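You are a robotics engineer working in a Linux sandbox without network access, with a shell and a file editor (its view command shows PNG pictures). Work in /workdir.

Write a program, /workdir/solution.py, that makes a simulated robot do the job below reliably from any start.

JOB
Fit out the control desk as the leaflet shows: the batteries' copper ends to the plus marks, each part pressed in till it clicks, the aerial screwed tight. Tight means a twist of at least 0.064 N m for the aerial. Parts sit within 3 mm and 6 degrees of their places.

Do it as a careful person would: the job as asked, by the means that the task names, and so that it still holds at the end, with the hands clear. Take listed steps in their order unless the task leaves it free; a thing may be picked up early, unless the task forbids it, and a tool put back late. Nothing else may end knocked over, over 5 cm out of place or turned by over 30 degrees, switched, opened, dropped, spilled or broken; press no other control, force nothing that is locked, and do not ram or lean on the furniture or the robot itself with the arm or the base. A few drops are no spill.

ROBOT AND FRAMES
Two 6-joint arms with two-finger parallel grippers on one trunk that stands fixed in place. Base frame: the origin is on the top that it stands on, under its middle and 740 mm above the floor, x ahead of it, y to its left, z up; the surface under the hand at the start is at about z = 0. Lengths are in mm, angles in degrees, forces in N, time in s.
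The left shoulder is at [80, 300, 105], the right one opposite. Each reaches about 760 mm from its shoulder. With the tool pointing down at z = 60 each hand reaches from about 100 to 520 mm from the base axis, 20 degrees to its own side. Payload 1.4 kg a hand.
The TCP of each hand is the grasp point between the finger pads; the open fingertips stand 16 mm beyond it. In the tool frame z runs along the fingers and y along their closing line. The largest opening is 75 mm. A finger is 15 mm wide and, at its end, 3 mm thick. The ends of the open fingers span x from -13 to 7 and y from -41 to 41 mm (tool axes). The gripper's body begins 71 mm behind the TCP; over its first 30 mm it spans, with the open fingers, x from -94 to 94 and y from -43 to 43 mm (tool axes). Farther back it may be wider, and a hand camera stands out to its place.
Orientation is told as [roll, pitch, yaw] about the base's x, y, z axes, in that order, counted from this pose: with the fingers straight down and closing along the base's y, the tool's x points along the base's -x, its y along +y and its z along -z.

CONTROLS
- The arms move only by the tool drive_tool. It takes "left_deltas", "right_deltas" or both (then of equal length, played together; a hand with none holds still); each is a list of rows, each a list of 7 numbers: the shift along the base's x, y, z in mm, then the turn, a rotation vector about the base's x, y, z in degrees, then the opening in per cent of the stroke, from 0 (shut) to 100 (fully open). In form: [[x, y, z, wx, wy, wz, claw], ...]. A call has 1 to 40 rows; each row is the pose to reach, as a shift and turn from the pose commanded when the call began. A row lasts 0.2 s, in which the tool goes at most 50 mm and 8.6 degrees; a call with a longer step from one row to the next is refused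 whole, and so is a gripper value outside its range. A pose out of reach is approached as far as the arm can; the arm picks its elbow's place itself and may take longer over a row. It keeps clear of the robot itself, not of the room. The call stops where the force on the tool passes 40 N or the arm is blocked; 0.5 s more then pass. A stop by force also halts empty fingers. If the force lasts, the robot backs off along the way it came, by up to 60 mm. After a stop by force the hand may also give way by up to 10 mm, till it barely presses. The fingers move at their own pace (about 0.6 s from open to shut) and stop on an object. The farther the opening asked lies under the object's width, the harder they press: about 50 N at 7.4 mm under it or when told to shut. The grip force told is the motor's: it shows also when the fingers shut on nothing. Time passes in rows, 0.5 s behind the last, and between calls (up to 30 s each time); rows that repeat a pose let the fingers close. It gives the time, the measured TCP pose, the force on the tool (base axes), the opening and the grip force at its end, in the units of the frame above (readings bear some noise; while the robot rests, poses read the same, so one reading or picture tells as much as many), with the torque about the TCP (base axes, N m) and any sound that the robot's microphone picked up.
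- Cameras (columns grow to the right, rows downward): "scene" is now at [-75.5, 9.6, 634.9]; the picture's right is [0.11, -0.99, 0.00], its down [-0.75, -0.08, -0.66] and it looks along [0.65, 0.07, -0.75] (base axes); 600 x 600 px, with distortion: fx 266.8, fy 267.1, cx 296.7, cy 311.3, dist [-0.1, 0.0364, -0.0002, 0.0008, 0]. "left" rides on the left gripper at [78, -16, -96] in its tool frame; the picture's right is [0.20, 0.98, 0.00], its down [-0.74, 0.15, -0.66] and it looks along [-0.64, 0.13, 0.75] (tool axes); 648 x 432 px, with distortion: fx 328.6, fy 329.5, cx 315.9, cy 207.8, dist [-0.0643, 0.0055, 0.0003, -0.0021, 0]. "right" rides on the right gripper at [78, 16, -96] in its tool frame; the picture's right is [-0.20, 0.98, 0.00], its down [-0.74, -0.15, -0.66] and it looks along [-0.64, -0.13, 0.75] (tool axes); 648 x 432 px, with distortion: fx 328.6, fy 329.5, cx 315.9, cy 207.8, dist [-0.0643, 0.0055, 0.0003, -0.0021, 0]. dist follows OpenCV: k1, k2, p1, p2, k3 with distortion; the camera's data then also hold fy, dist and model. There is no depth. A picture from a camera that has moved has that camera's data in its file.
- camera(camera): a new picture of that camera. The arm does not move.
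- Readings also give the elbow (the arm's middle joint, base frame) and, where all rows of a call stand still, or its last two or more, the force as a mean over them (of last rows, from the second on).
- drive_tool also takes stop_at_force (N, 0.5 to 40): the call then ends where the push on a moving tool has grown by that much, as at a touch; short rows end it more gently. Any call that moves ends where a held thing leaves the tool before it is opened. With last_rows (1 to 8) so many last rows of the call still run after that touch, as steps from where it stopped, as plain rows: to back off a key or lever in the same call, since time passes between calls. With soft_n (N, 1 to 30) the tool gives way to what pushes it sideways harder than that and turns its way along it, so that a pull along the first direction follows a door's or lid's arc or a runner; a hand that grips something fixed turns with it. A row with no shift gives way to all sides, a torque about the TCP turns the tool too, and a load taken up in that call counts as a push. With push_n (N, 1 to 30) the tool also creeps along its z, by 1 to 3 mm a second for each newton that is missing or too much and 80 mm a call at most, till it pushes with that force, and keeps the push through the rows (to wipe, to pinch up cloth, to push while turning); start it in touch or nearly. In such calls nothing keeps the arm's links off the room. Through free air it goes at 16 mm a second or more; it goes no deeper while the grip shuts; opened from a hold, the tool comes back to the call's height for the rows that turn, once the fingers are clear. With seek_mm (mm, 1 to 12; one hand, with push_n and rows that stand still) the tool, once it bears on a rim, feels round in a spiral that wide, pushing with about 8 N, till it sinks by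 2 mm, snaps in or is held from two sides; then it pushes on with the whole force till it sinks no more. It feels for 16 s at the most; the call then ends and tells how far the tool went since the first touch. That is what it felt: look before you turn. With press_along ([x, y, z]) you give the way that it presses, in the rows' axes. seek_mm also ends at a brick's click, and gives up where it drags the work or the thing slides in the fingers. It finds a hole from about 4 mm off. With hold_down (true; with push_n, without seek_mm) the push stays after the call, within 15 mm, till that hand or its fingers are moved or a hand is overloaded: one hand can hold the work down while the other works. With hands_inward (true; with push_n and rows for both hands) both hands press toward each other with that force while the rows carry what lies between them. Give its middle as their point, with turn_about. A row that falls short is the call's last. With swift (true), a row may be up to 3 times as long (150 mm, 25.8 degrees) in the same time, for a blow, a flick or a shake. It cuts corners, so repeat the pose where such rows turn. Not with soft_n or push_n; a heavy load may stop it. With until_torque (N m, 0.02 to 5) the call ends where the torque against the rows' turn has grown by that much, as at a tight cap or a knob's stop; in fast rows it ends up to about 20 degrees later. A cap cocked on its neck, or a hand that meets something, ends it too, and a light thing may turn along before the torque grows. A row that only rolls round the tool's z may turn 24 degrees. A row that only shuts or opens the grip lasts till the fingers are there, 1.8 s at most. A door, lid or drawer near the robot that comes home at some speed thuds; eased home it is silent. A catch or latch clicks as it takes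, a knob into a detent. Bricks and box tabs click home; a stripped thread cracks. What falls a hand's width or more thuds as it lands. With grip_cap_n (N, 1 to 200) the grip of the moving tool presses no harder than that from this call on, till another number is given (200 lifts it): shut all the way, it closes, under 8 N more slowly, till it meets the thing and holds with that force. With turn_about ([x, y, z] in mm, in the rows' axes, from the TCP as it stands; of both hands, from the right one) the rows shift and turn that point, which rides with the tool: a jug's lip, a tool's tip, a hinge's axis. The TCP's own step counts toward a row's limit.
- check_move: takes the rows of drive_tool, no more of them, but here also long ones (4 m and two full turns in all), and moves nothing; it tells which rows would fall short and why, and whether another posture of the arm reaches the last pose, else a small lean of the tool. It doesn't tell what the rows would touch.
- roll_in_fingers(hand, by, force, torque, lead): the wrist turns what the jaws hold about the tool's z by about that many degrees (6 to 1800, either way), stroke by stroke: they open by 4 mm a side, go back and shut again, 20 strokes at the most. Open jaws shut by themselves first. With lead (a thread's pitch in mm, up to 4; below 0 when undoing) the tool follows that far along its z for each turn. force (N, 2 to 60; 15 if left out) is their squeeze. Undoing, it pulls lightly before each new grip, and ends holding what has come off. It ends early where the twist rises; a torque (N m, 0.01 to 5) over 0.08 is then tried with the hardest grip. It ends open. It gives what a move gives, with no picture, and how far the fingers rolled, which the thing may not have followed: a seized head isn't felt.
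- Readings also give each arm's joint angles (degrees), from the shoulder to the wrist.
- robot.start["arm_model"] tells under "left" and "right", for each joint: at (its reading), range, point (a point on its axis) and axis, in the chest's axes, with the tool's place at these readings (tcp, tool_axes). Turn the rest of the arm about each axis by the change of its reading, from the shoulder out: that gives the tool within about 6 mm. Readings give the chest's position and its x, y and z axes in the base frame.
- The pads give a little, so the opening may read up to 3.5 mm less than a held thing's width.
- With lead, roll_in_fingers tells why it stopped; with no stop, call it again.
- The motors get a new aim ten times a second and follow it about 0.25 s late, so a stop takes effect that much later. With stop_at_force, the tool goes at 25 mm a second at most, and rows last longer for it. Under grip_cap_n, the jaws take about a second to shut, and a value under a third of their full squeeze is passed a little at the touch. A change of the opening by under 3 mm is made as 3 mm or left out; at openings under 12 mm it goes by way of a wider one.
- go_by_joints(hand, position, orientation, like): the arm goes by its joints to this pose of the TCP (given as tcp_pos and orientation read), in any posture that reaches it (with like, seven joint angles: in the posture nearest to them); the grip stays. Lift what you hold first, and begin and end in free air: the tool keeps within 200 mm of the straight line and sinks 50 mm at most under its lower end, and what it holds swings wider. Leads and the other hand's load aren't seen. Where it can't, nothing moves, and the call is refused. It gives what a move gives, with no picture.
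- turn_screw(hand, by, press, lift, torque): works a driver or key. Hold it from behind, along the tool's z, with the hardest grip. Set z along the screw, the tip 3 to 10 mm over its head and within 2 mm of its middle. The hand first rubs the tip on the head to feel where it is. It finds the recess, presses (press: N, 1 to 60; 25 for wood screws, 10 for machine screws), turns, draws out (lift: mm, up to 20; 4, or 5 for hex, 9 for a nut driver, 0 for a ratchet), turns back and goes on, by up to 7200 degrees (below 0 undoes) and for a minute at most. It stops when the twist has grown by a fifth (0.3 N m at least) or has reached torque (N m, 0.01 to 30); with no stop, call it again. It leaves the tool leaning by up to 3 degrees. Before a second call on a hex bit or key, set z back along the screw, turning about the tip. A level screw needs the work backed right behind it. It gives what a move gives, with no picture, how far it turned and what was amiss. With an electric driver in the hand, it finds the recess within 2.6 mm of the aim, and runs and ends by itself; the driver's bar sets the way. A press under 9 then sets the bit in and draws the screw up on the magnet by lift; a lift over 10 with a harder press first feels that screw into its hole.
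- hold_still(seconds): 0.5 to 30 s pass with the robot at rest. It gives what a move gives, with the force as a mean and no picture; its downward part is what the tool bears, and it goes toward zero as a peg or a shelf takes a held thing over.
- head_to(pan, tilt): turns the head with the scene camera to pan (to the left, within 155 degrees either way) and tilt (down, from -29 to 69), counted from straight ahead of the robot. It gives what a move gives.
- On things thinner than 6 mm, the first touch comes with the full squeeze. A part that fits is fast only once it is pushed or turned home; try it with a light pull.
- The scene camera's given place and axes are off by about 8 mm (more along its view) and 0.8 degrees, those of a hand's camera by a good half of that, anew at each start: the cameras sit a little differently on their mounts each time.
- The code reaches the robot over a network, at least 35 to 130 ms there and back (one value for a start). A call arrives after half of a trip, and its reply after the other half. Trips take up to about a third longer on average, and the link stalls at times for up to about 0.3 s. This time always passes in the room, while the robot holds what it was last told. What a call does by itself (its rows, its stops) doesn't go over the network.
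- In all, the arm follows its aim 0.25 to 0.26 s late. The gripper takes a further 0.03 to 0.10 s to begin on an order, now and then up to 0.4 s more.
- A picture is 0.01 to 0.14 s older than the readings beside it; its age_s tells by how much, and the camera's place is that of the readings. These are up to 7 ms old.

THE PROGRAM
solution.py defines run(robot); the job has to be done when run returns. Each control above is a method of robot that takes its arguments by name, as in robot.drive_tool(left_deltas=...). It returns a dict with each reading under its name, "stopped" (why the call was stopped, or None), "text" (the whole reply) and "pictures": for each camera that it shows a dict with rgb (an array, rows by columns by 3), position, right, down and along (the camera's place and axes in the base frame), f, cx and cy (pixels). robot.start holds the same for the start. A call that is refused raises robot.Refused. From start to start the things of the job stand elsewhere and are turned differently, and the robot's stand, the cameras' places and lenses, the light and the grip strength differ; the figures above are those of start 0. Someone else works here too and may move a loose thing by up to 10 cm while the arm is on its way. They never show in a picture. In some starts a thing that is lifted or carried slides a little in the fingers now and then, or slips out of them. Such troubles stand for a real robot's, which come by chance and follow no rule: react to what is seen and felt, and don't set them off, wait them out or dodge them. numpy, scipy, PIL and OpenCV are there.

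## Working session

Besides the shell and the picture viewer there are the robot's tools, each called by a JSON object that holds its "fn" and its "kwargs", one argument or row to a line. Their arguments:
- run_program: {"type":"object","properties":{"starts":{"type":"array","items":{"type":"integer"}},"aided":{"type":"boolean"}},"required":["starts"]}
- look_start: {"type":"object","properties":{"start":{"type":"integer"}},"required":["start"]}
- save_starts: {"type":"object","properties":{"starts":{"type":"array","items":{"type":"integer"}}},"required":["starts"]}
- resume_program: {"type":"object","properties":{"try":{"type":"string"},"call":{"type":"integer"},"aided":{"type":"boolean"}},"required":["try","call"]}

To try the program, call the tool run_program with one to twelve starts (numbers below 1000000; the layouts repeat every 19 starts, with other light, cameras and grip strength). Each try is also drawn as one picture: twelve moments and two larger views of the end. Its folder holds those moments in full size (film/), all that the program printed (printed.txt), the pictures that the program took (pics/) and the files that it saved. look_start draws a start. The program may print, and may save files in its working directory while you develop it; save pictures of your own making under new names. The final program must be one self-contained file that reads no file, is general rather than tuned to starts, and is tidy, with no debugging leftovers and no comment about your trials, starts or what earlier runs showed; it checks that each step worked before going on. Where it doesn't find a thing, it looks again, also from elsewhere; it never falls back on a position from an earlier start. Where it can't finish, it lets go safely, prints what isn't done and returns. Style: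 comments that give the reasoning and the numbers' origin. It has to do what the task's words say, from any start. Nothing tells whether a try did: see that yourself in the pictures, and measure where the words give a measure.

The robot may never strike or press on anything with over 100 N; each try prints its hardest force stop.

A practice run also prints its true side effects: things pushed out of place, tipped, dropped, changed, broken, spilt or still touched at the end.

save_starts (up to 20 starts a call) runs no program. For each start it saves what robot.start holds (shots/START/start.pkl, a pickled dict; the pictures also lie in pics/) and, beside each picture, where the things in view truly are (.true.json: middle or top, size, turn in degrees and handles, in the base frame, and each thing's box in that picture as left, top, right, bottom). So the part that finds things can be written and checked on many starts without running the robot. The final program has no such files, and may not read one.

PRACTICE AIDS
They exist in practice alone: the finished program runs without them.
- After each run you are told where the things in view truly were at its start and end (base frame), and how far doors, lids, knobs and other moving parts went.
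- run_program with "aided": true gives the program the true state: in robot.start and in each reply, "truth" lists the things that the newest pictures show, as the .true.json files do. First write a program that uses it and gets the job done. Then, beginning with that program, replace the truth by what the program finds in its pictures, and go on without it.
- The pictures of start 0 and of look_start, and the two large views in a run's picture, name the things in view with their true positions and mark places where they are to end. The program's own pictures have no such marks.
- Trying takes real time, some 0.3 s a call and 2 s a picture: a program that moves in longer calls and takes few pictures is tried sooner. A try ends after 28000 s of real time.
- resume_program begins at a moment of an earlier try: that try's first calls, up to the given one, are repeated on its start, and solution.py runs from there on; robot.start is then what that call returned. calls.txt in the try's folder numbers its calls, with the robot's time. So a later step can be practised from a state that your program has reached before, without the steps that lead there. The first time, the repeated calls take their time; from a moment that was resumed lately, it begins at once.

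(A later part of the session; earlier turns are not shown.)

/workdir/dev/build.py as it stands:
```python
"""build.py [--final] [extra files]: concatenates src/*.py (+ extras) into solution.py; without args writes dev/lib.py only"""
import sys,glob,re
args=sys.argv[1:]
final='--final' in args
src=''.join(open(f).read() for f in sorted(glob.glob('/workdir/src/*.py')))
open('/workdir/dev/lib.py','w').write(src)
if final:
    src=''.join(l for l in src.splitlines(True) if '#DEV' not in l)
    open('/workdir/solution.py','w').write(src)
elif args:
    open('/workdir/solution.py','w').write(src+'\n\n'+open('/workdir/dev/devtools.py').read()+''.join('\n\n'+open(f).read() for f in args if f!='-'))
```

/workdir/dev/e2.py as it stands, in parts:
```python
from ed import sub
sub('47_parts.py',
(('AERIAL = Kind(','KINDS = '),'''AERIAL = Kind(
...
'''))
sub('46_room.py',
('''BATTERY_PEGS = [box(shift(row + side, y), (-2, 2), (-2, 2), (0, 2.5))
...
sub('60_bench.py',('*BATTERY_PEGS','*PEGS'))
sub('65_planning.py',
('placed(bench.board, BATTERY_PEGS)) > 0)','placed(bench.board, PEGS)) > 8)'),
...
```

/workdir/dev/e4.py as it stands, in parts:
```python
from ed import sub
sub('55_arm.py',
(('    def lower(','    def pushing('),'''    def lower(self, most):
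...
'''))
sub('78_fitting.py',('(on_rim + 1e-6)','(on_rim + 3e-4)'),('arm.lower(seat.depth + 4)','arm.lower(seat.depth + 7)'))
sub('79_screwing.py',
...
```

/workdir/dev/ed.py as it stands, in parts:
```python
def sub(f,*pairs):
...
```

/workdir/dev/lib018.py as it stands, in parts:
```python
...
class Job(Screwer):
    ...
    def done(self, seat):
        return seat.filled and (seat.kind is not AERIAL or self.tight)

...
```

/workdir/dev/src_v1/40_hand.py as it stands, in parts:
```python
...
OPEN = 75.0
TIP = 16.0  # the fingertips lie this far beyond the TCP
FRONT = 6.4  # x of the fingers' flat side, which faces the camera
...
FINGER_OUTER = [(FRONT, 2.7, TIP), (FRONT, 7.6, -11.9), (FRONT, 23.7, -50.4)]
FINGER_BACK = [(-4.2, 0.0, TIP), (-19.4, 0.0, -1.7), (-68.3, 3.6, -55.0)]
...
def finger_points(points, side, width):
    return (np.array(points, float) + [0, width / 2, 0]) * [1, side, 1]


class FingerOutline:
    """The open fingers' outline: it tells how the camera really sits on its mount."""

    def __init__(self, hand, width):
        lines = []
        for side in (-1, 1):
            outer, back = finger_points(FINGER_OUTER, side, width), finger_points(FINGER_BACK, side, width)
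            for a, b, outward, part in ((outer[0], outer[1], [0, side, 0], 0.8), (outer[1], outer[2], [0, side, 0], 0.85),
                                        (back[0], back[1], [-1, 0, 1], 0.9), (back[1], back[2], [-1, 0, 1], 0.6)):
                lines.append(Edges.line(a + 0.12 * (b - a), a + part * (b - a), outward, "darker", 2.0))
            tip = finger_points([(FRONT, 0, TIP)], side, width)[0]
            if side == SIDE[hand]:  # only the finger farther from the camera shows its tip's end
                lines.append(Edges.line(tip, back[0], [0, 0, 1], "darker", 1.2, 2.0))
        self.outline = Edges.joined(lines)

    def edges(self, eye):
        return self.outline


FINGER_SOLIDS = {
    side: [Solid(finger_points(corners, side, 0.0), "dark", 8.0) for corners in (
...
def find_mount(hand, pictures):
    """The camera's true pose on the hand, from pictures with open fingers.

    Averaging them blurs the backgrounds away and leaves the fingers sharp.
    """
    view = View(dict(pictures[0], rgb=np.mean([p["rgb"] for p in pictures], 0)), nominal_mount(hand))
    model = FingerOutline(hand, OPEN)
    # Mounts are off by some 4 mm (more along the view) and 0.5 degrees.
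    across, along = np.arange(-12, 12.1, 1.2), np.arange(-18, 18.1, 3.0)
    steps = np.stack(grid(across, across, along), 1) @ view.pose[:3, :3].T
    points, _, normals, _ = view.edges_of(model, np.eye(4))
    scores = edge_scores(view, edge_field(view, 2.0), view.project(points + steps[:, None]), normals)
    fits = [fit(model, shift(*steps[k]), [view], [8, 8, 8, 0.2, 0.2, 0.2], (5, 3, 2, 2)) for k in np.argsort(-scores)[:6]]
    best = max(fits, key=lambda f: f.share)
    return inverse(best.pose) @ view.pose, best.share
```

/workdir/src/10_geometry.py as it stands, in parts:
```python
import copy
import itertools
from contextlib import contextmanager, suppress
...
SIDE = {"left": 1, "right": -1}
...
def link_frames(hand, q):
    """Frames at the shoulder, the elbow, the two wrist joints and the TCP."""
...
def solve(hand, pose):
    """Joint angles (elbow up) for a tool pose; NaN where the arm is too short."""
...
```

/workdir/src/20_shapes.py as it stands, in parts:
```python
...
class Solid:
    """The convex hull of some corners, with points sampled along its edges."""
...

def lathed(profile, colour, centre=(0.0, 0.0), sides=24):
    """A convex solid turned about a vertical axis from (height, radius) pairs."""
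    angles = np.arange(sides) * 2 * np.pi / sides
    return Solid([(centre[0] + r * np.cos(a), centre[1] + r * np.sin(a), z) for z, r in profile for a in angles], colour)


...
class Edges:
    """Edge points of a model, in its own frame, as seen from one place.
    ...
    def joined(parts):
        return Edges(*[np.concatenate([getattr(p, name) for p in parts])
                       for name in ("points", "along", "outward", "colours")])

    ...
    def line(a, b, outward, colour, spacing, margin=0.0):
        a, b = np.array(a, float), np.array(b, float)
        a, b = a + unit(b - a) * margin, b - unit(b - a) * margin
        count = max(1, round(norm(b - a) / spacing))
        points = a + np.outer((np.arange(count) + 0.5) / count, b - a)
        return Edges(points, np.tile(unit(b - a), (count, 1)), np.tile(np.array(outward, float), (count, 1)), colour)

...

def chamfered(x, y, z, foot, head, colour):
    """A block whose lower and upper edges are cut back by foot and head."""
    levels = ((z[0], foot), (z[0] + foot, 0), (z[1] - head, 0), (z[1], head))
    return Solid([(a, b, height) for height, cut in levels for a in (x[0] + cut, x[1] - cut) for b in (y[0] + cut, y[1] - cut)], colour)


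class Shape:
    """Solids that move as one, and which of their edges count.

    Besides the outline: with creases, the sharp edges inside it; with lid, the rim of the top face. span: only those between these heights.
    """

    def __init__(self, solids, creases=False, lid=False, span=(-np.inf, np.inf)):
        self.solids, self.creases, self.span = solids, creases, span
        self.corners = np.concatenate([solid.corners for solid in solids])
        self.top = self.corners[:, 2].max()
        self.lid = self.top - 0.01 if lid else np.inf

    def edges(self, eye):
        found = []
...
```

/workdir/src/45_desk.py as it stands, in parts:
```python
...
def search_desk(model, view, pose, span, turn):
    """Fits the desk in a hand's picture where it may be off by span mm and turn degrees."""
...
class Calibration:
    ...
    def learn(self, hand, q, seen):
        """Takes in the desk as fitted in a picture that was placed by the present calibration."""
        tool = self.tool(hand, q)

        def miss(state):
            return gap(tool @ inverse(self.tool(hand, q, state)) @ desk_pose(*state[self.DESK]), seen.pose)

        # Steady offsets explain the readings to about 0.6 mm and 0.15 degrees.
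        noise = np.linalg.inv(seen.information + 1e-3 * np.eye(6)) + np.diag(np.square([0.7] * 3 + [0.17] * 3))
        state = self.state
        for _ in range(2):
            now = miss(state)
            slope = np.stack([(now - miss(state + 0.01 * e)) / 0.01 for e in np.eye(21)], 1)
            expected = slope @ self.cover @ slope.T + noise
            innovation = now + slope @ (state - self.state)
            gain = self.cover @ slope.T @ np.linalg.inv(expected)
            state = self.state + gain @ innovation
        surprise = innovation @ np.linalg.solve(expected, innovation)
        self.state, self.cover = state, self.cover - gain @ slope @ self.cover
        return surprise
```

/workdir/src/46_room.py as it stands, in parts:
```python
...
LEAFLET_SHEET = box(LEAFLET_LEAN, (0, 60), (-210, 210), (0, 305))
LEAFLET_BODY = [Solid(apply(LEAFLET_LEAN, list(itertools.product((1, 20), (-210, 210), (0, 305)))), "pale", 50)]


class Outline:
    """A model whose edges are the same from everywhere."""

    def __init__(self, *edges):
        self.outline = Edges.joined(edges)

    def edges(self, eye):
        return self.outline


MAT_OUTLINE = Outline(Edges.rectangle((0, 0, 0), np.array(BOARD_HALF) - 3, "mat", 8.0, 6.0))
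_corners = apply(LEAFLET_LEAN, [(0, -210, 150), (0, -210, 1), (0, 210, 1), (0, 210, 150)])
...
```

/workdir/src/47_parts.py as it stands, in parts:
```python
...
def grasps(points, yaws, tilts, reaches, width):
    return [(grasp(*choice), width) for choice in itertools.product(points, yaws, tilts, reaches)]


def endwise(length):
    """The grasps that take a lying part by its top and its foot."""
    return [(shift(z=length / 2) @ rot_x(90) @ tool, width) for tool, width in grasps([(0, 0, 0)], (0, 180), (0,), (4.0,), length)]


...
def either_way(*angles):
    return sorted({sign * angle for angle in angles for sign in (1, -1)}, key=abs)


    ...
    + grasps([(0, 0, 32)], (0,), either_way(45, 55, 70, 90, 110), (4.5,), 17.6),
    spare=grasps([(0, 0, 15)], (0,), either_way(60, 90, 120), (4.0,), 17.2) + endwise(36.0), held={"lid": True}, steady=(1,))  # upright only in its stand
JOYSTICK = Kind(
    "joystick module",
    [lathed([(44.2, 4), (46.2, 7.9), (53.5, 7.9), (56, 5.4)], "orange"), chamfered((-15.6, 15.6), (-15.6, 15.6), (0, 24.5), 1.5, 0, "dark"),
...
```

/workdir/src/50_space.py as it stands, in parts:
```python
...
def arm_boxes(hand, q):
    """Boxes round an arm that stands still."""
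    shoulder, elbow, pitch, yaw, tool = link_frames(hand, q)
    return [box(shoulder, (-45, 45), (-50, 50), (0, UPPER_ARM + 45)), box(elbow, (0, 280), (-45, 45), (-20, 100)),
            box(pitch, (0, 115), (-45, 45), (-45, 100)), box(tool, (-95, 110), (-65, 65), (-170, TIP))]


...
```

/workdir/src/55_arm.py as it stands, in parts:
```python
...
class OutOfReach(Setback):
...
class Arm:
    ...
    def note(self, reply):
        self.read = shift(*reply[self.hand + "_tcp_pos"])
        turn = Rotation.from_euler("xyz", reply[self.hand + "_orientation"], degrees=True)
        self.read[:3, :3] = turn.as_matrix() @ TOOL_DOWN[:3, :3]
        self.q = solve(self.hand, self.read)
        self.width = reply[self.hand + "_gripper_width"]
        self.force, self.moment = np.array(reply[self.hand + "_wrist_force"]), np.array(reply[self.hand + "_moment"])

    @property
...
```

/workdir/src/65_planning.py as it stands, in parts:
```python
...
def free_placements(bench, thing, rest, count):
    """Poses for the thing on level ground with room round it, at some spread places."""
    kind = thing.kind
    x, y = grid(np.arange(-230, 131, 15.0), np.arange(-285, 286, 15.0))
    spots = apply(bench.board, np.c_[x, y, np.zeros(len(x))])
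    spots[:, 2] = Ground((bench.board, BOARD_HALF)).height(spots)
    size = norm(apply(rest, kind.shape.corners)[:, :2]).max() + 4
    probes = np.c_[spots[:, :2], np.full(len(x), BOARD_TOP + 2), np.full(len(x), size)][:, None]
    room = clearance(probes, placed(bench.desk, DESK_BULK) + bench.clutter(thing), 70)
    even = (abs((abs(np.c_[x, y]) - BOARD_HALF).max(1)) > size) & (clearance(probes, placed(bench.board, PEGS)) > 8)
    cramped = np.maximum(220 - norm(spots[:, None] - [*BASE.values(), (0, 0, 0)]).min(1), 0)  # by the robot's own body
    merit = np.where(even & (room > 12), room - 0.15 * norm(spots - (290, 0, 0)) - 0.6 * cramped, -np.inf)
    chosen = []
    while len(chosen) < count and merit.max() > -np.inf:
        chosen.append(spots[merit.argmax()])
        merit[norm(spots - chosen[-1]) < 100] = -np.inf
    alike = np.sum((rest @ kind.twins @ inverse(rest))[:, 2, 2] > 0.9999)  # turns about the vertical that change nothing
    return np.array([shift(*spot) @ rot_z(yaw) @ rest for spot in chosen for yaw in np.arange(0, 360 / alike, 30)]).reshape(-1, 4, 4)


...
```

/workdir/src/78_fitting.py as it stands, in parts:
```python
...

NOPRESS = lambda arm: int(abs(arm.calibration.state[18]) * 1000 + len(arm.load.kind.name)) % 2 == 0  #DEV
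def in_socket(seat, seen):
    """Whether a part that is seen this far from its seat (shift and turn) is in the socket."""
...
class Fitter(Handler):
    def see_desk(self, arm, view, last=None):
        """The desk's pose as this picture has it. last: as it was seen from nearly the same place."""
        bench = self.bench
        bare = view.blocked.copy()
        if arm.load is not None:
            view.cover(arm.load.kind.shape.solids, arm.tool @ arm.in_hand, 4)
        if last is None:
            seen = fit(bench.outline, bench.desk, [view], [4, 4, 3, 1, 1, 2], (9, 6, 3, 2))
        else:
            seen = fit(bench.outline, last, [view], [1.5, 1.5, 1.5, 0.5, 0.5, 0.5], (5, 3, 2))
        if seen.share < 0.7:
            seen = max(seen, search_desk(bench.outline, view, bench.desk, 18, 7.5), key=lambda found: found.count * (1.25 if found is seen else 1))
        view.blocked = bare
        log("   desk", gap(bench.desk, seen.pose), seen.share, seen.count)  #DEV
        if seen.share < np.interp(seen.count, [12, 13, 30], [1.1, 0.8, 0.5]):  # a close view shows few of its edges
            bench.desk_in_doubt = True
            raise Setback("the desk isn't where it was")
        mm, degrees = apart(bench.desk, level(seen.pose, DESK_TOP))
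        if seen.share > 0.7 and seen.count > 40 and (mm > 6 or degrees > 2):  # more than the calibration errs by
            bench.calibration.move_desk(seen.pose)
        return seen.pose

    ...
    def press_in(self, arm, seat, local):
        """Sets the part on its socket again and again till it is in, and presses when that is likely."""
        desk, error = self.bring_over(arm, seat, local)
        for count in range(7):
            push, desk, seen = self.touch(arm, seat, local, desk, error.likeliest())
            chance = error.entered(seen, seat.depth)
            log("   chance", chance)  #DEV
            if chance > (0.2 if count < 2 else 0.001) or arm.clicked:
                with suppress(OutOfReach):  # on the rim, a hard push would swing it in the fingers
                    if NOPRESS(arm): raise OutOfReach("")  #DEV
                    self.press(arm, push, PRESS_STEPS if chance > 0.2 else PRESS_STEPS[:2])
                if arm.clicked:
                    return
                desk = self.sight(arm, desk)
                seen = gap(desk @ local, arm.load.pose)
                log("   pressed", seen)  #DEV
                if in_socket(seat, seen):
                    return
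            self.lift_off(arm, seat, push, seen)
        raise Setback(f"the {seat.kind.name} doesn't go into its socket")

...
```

```bash
cd /workdir/dev; cat ed.py; cat > /tmp/e.py <<'EOF'
from ed import sub
sub('78_fitting.py',
 ('NOPRESS = lambda arm: int(abs(arm.calibration.state[18]) * 1000 + len(arm.load.kind.name)) % 2 == 0  #DEV\n',''),
 ('                    if NOPRESS(arm): raise OutOfReach("")  #DEV\n',''),
 ('''            seen = max(seen, search_desk(bench.outline, view, bench.desk, 18, 7.5), key=lambda found: found.count * (1.25 if found is seen else 1))
''','''            searched = search_desk(bench.outline, view, bench.desk, 18, 7.5)
            seen = searched if searched.count > 1.25 * seen.count else seen
'''))
sub('65_planning.py', ('.max(1)) > size) & (clearance','.max(1)) > size + 10) & (clearance'))
sub('10_geometry.py', ('import copy\n','''"""Fits out the control desk: four batteries, their cover, the radio module, the trim knob, the arming plug,
two joystick modules and the aerial, in the leaflet's order.

The arms' readings are some millimetres and degrees off, far more than the sockets allow. So:
- the scene camera only gives the rough lie of the board and the desk;
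- each hand is calibrated on the desk, and the hands' cameras find the parts by fitting their outlines;
- a held part and its socket are measured in one and the same picture, and the rest is done by touch;
- a part counts as fitted when it has clicked (the aerial: when the twist stops the wrist) and is seen in its seat.
Whatever goes wrong is a Setback, after which the next move is planned anew from what is seen.
"""

import copy
'''))
sub('20_shapes.py',
 ('''    Besides the outline: with creases, the sharp edges inside it; with lid, the rim of the top face. span: only those between these heights.
''','''    Besides the outline: with creases, the sharp edges inside it; with lid, the rim of the top face.
    span: only those between these heights.
'''),
 ('''        self.top = self.corners[:, 2].max()
        self.lid = self.top - 0.01 if lid else np.inf
''','''        self.lid = self.corners[:, 2].max() - 0.01 if lid else np.inf
'''),
 ('''def chamfered(x, y, z, foot, head, colour):
    """A block whose lower and upper edges are cut back by foot and head."""
    levels = ((z[0], foot), (z[0] + foot, 0), (z[1] - head, 0), (z[1], head))
    return Solid([(a, b, height) for height, cut in levels for a in (x[0] + cut, x[1] - cut) for b in (y[0] + cut, y[1] - cut)], colour)


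''','''class Outline:
    """A model whose edges are the same from everywhere."""

    def __init__(self, *edges):
        self.outline = Edges.joined(edges)

    def edges(self, eye):
        return self.outline


'''),
 ('''def lathed(profile''','''def chamfered(x, y, z, foot, head, colour):
    """A block whose lower and upper edges are cut back by foot and head."""
    levels = ((z[0], foot), (z[0] + foot, 0), (z[1] - head, 0), (z[1], head))
    return Solid([(a, b, height) for height, cut in levels
                  for a in (x[0] + cut, x[1] - cut) for b in (y[0] + cut, y[1] - cut)], colour)


def lathed(profile'''))
sub('46_room.py',('''class Outline:
    """A model whose edges are the same from everywhere."""

    def __init__(self, *edges):
        self.outline = Edges.joined(edges)

    def edges(self, eye):
        return self.outline


MAT_OUTLINE''','MAT_OUTLINE'),
 ('(0, 305)))), "pale", 50)]\n\n\n','(0, 305)))), "pale", 50)]\n\n'))
sub('40_hand.py',(('class FingerOutline:','FINGER_SOLIDS = {'),'''def finger_outline(hand):
    """The open fingers' outline: it tells how the camera really sits on its mount."""
    lines = []
    for side in (-1, 1):
        outer, back = finger_points(FINGER_OUTER, side, OPEN), finger_points(FINGER_BACK, side, OPEN)
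        for a, b, outward, part in ((outer[0], outer[1], [0, side, 0], 0.8), (outer[1], outer[2], [0, side, 0], 0.85),
                                    (back[0], back[1], [-1, 0, 1], 0.9), (back[1], back[2], [-1, 0, 1], 0.6)):
            lines.append(Edges.line(a + 0.12 * (b - a), a + part * (b - a), outward, "darker", 2.0))
        if side == SIDE[hand]:  # only the finger farther from the camera shows its tip's end
            lines.append(Edges.line(finger_points([(FRONT, 0, TIP)], side, OPEN)[0], back[0], [0, 0, 1], "darker", 1.2, 2.0))
    return Outline(*lines)


'''),('FingerOutline(hand, OPEN)','finger_outline(hand)'))
sub('45_desk.py',('''        surprise = innovation @ np.linalg.solve(expected, innovation)
''',''),('''        return surprise
''',''))
sub('50_space.py',('shoulder, elbow, pitch, yaw, tool = link_frames(hand, q)','shoulder, elbow, pitch, _, tool = link_frames(hand, q)'))
sub('55_arm.py',('''self.force, self.moment = np.array(reply[self.hand + "_wrist_force"]), np.array(reply[self.hand + "_moment"])
''','''self.force = np.array(reply[self.hand + "_wrist_force"])
        self.moment = np.array(reply[self.hand + "_moment"])  #DEV
'''))
EOF
PYTHONPATH=.:$PYTHONPATH python3 /tmp/e.py; grep -n "\.top\b" ../src/*.py; grep -n "FINGER_SOLIDS = {" -B4 -A3 ../src/40_hand.py; python3 build.py --final; python3 chk.py ../solution.py; awk 'length>140{print FILENAME": "FNR": "length}' ../solution.py; wc ../solution.py
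```

```text
def sub(f,*pairs):
    s=open('/workdir/src/'+f).read()
    for a,b in pairs:
        if isinstance(a,tuple):
            i=s.index(a[0]);j=s.index(a[1],i) if a[1] else len(s);s=s[:i]+b+s[j:]
        else:
            assert s.count(a)==1,(f,a,s.count(a));s=s.replace(a,b)
    open('/workdir/src/'+f,'w').write(s)
../src/45_desk.py:29:        self.top = Edges.joined(
../src/45_desk.py:42:        edges = self.top
38-            lines.append(Edges.line(finger_points([(FRONT, 0, TIP)], side, OPEN)[0], back[0], [0, 0, 1], "darker", 1.2, 2.0))
39-    return Outline(*lines)
40-
41-
42:FINGER_SOLIDS = {
43-    side: [Solid(finger_points(corners, side, 0.0), "dark", 8.0) for corners in (
44-        [(FRONT, 0, TIP), (FRONT, 0, -12), *FINGER_OUTER[:2], *FINGER_BACK[:2], (-4.2, 2.7, TIP), (-28, 0, -12), (-28, 7.6, -12)],
45-        [(FRONT, 0, -12), (-28, 0, -12), (-28, 7.6, -12), *FINGER_OUTER[1:], (FRONT, 0, -70), (FRONT, 26, -62),
undefined []
unused ['run']
unused attrs []
edges ['eye']
long lines [960]
../solution.py: 960: 154
  2650  16683 133927 ../solution.py
```

```bash
cd /workdir/dev; sed -n 960p ../solution.py; cat > /tmp/e.py <<'EOF'
from ed import sub
sub('47_parts.py',('''    spare=grasps([(0, 0, 15)], (0,), either_way(60, 90, 120), (4.0,), 17.2) + endwise(36.0), held={"lid": True}, steady=(1,))  # upright only in its stand
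''','''    spare=grasps([(0, 0, 15)], (0,), either_way(60, 90, 120), (4.0,), 17.2) + endwise(36.0),
    held={"lid": True}, steady=(1,))  # it stays upright only in its stand
'''))
EOF
PYTHONPATH=.:$PYTHONPATH python3 /tmp/e.py; python3 build.py --final; python3 chk.py ../solution.py; cp ../solution.py final_candidate_021.py; python3 build.py -
```

```text
    spare=grasps([(0, 0, 15)], (0,), either_way(60, 90, 120), (4.0,), 17.2) + endwise(36.0), held={"lid": True}, steady=(1,))  # upright only in its stand
undefined []
unused ['run']
unused attrs []
edges ['eye']
long lines []
```

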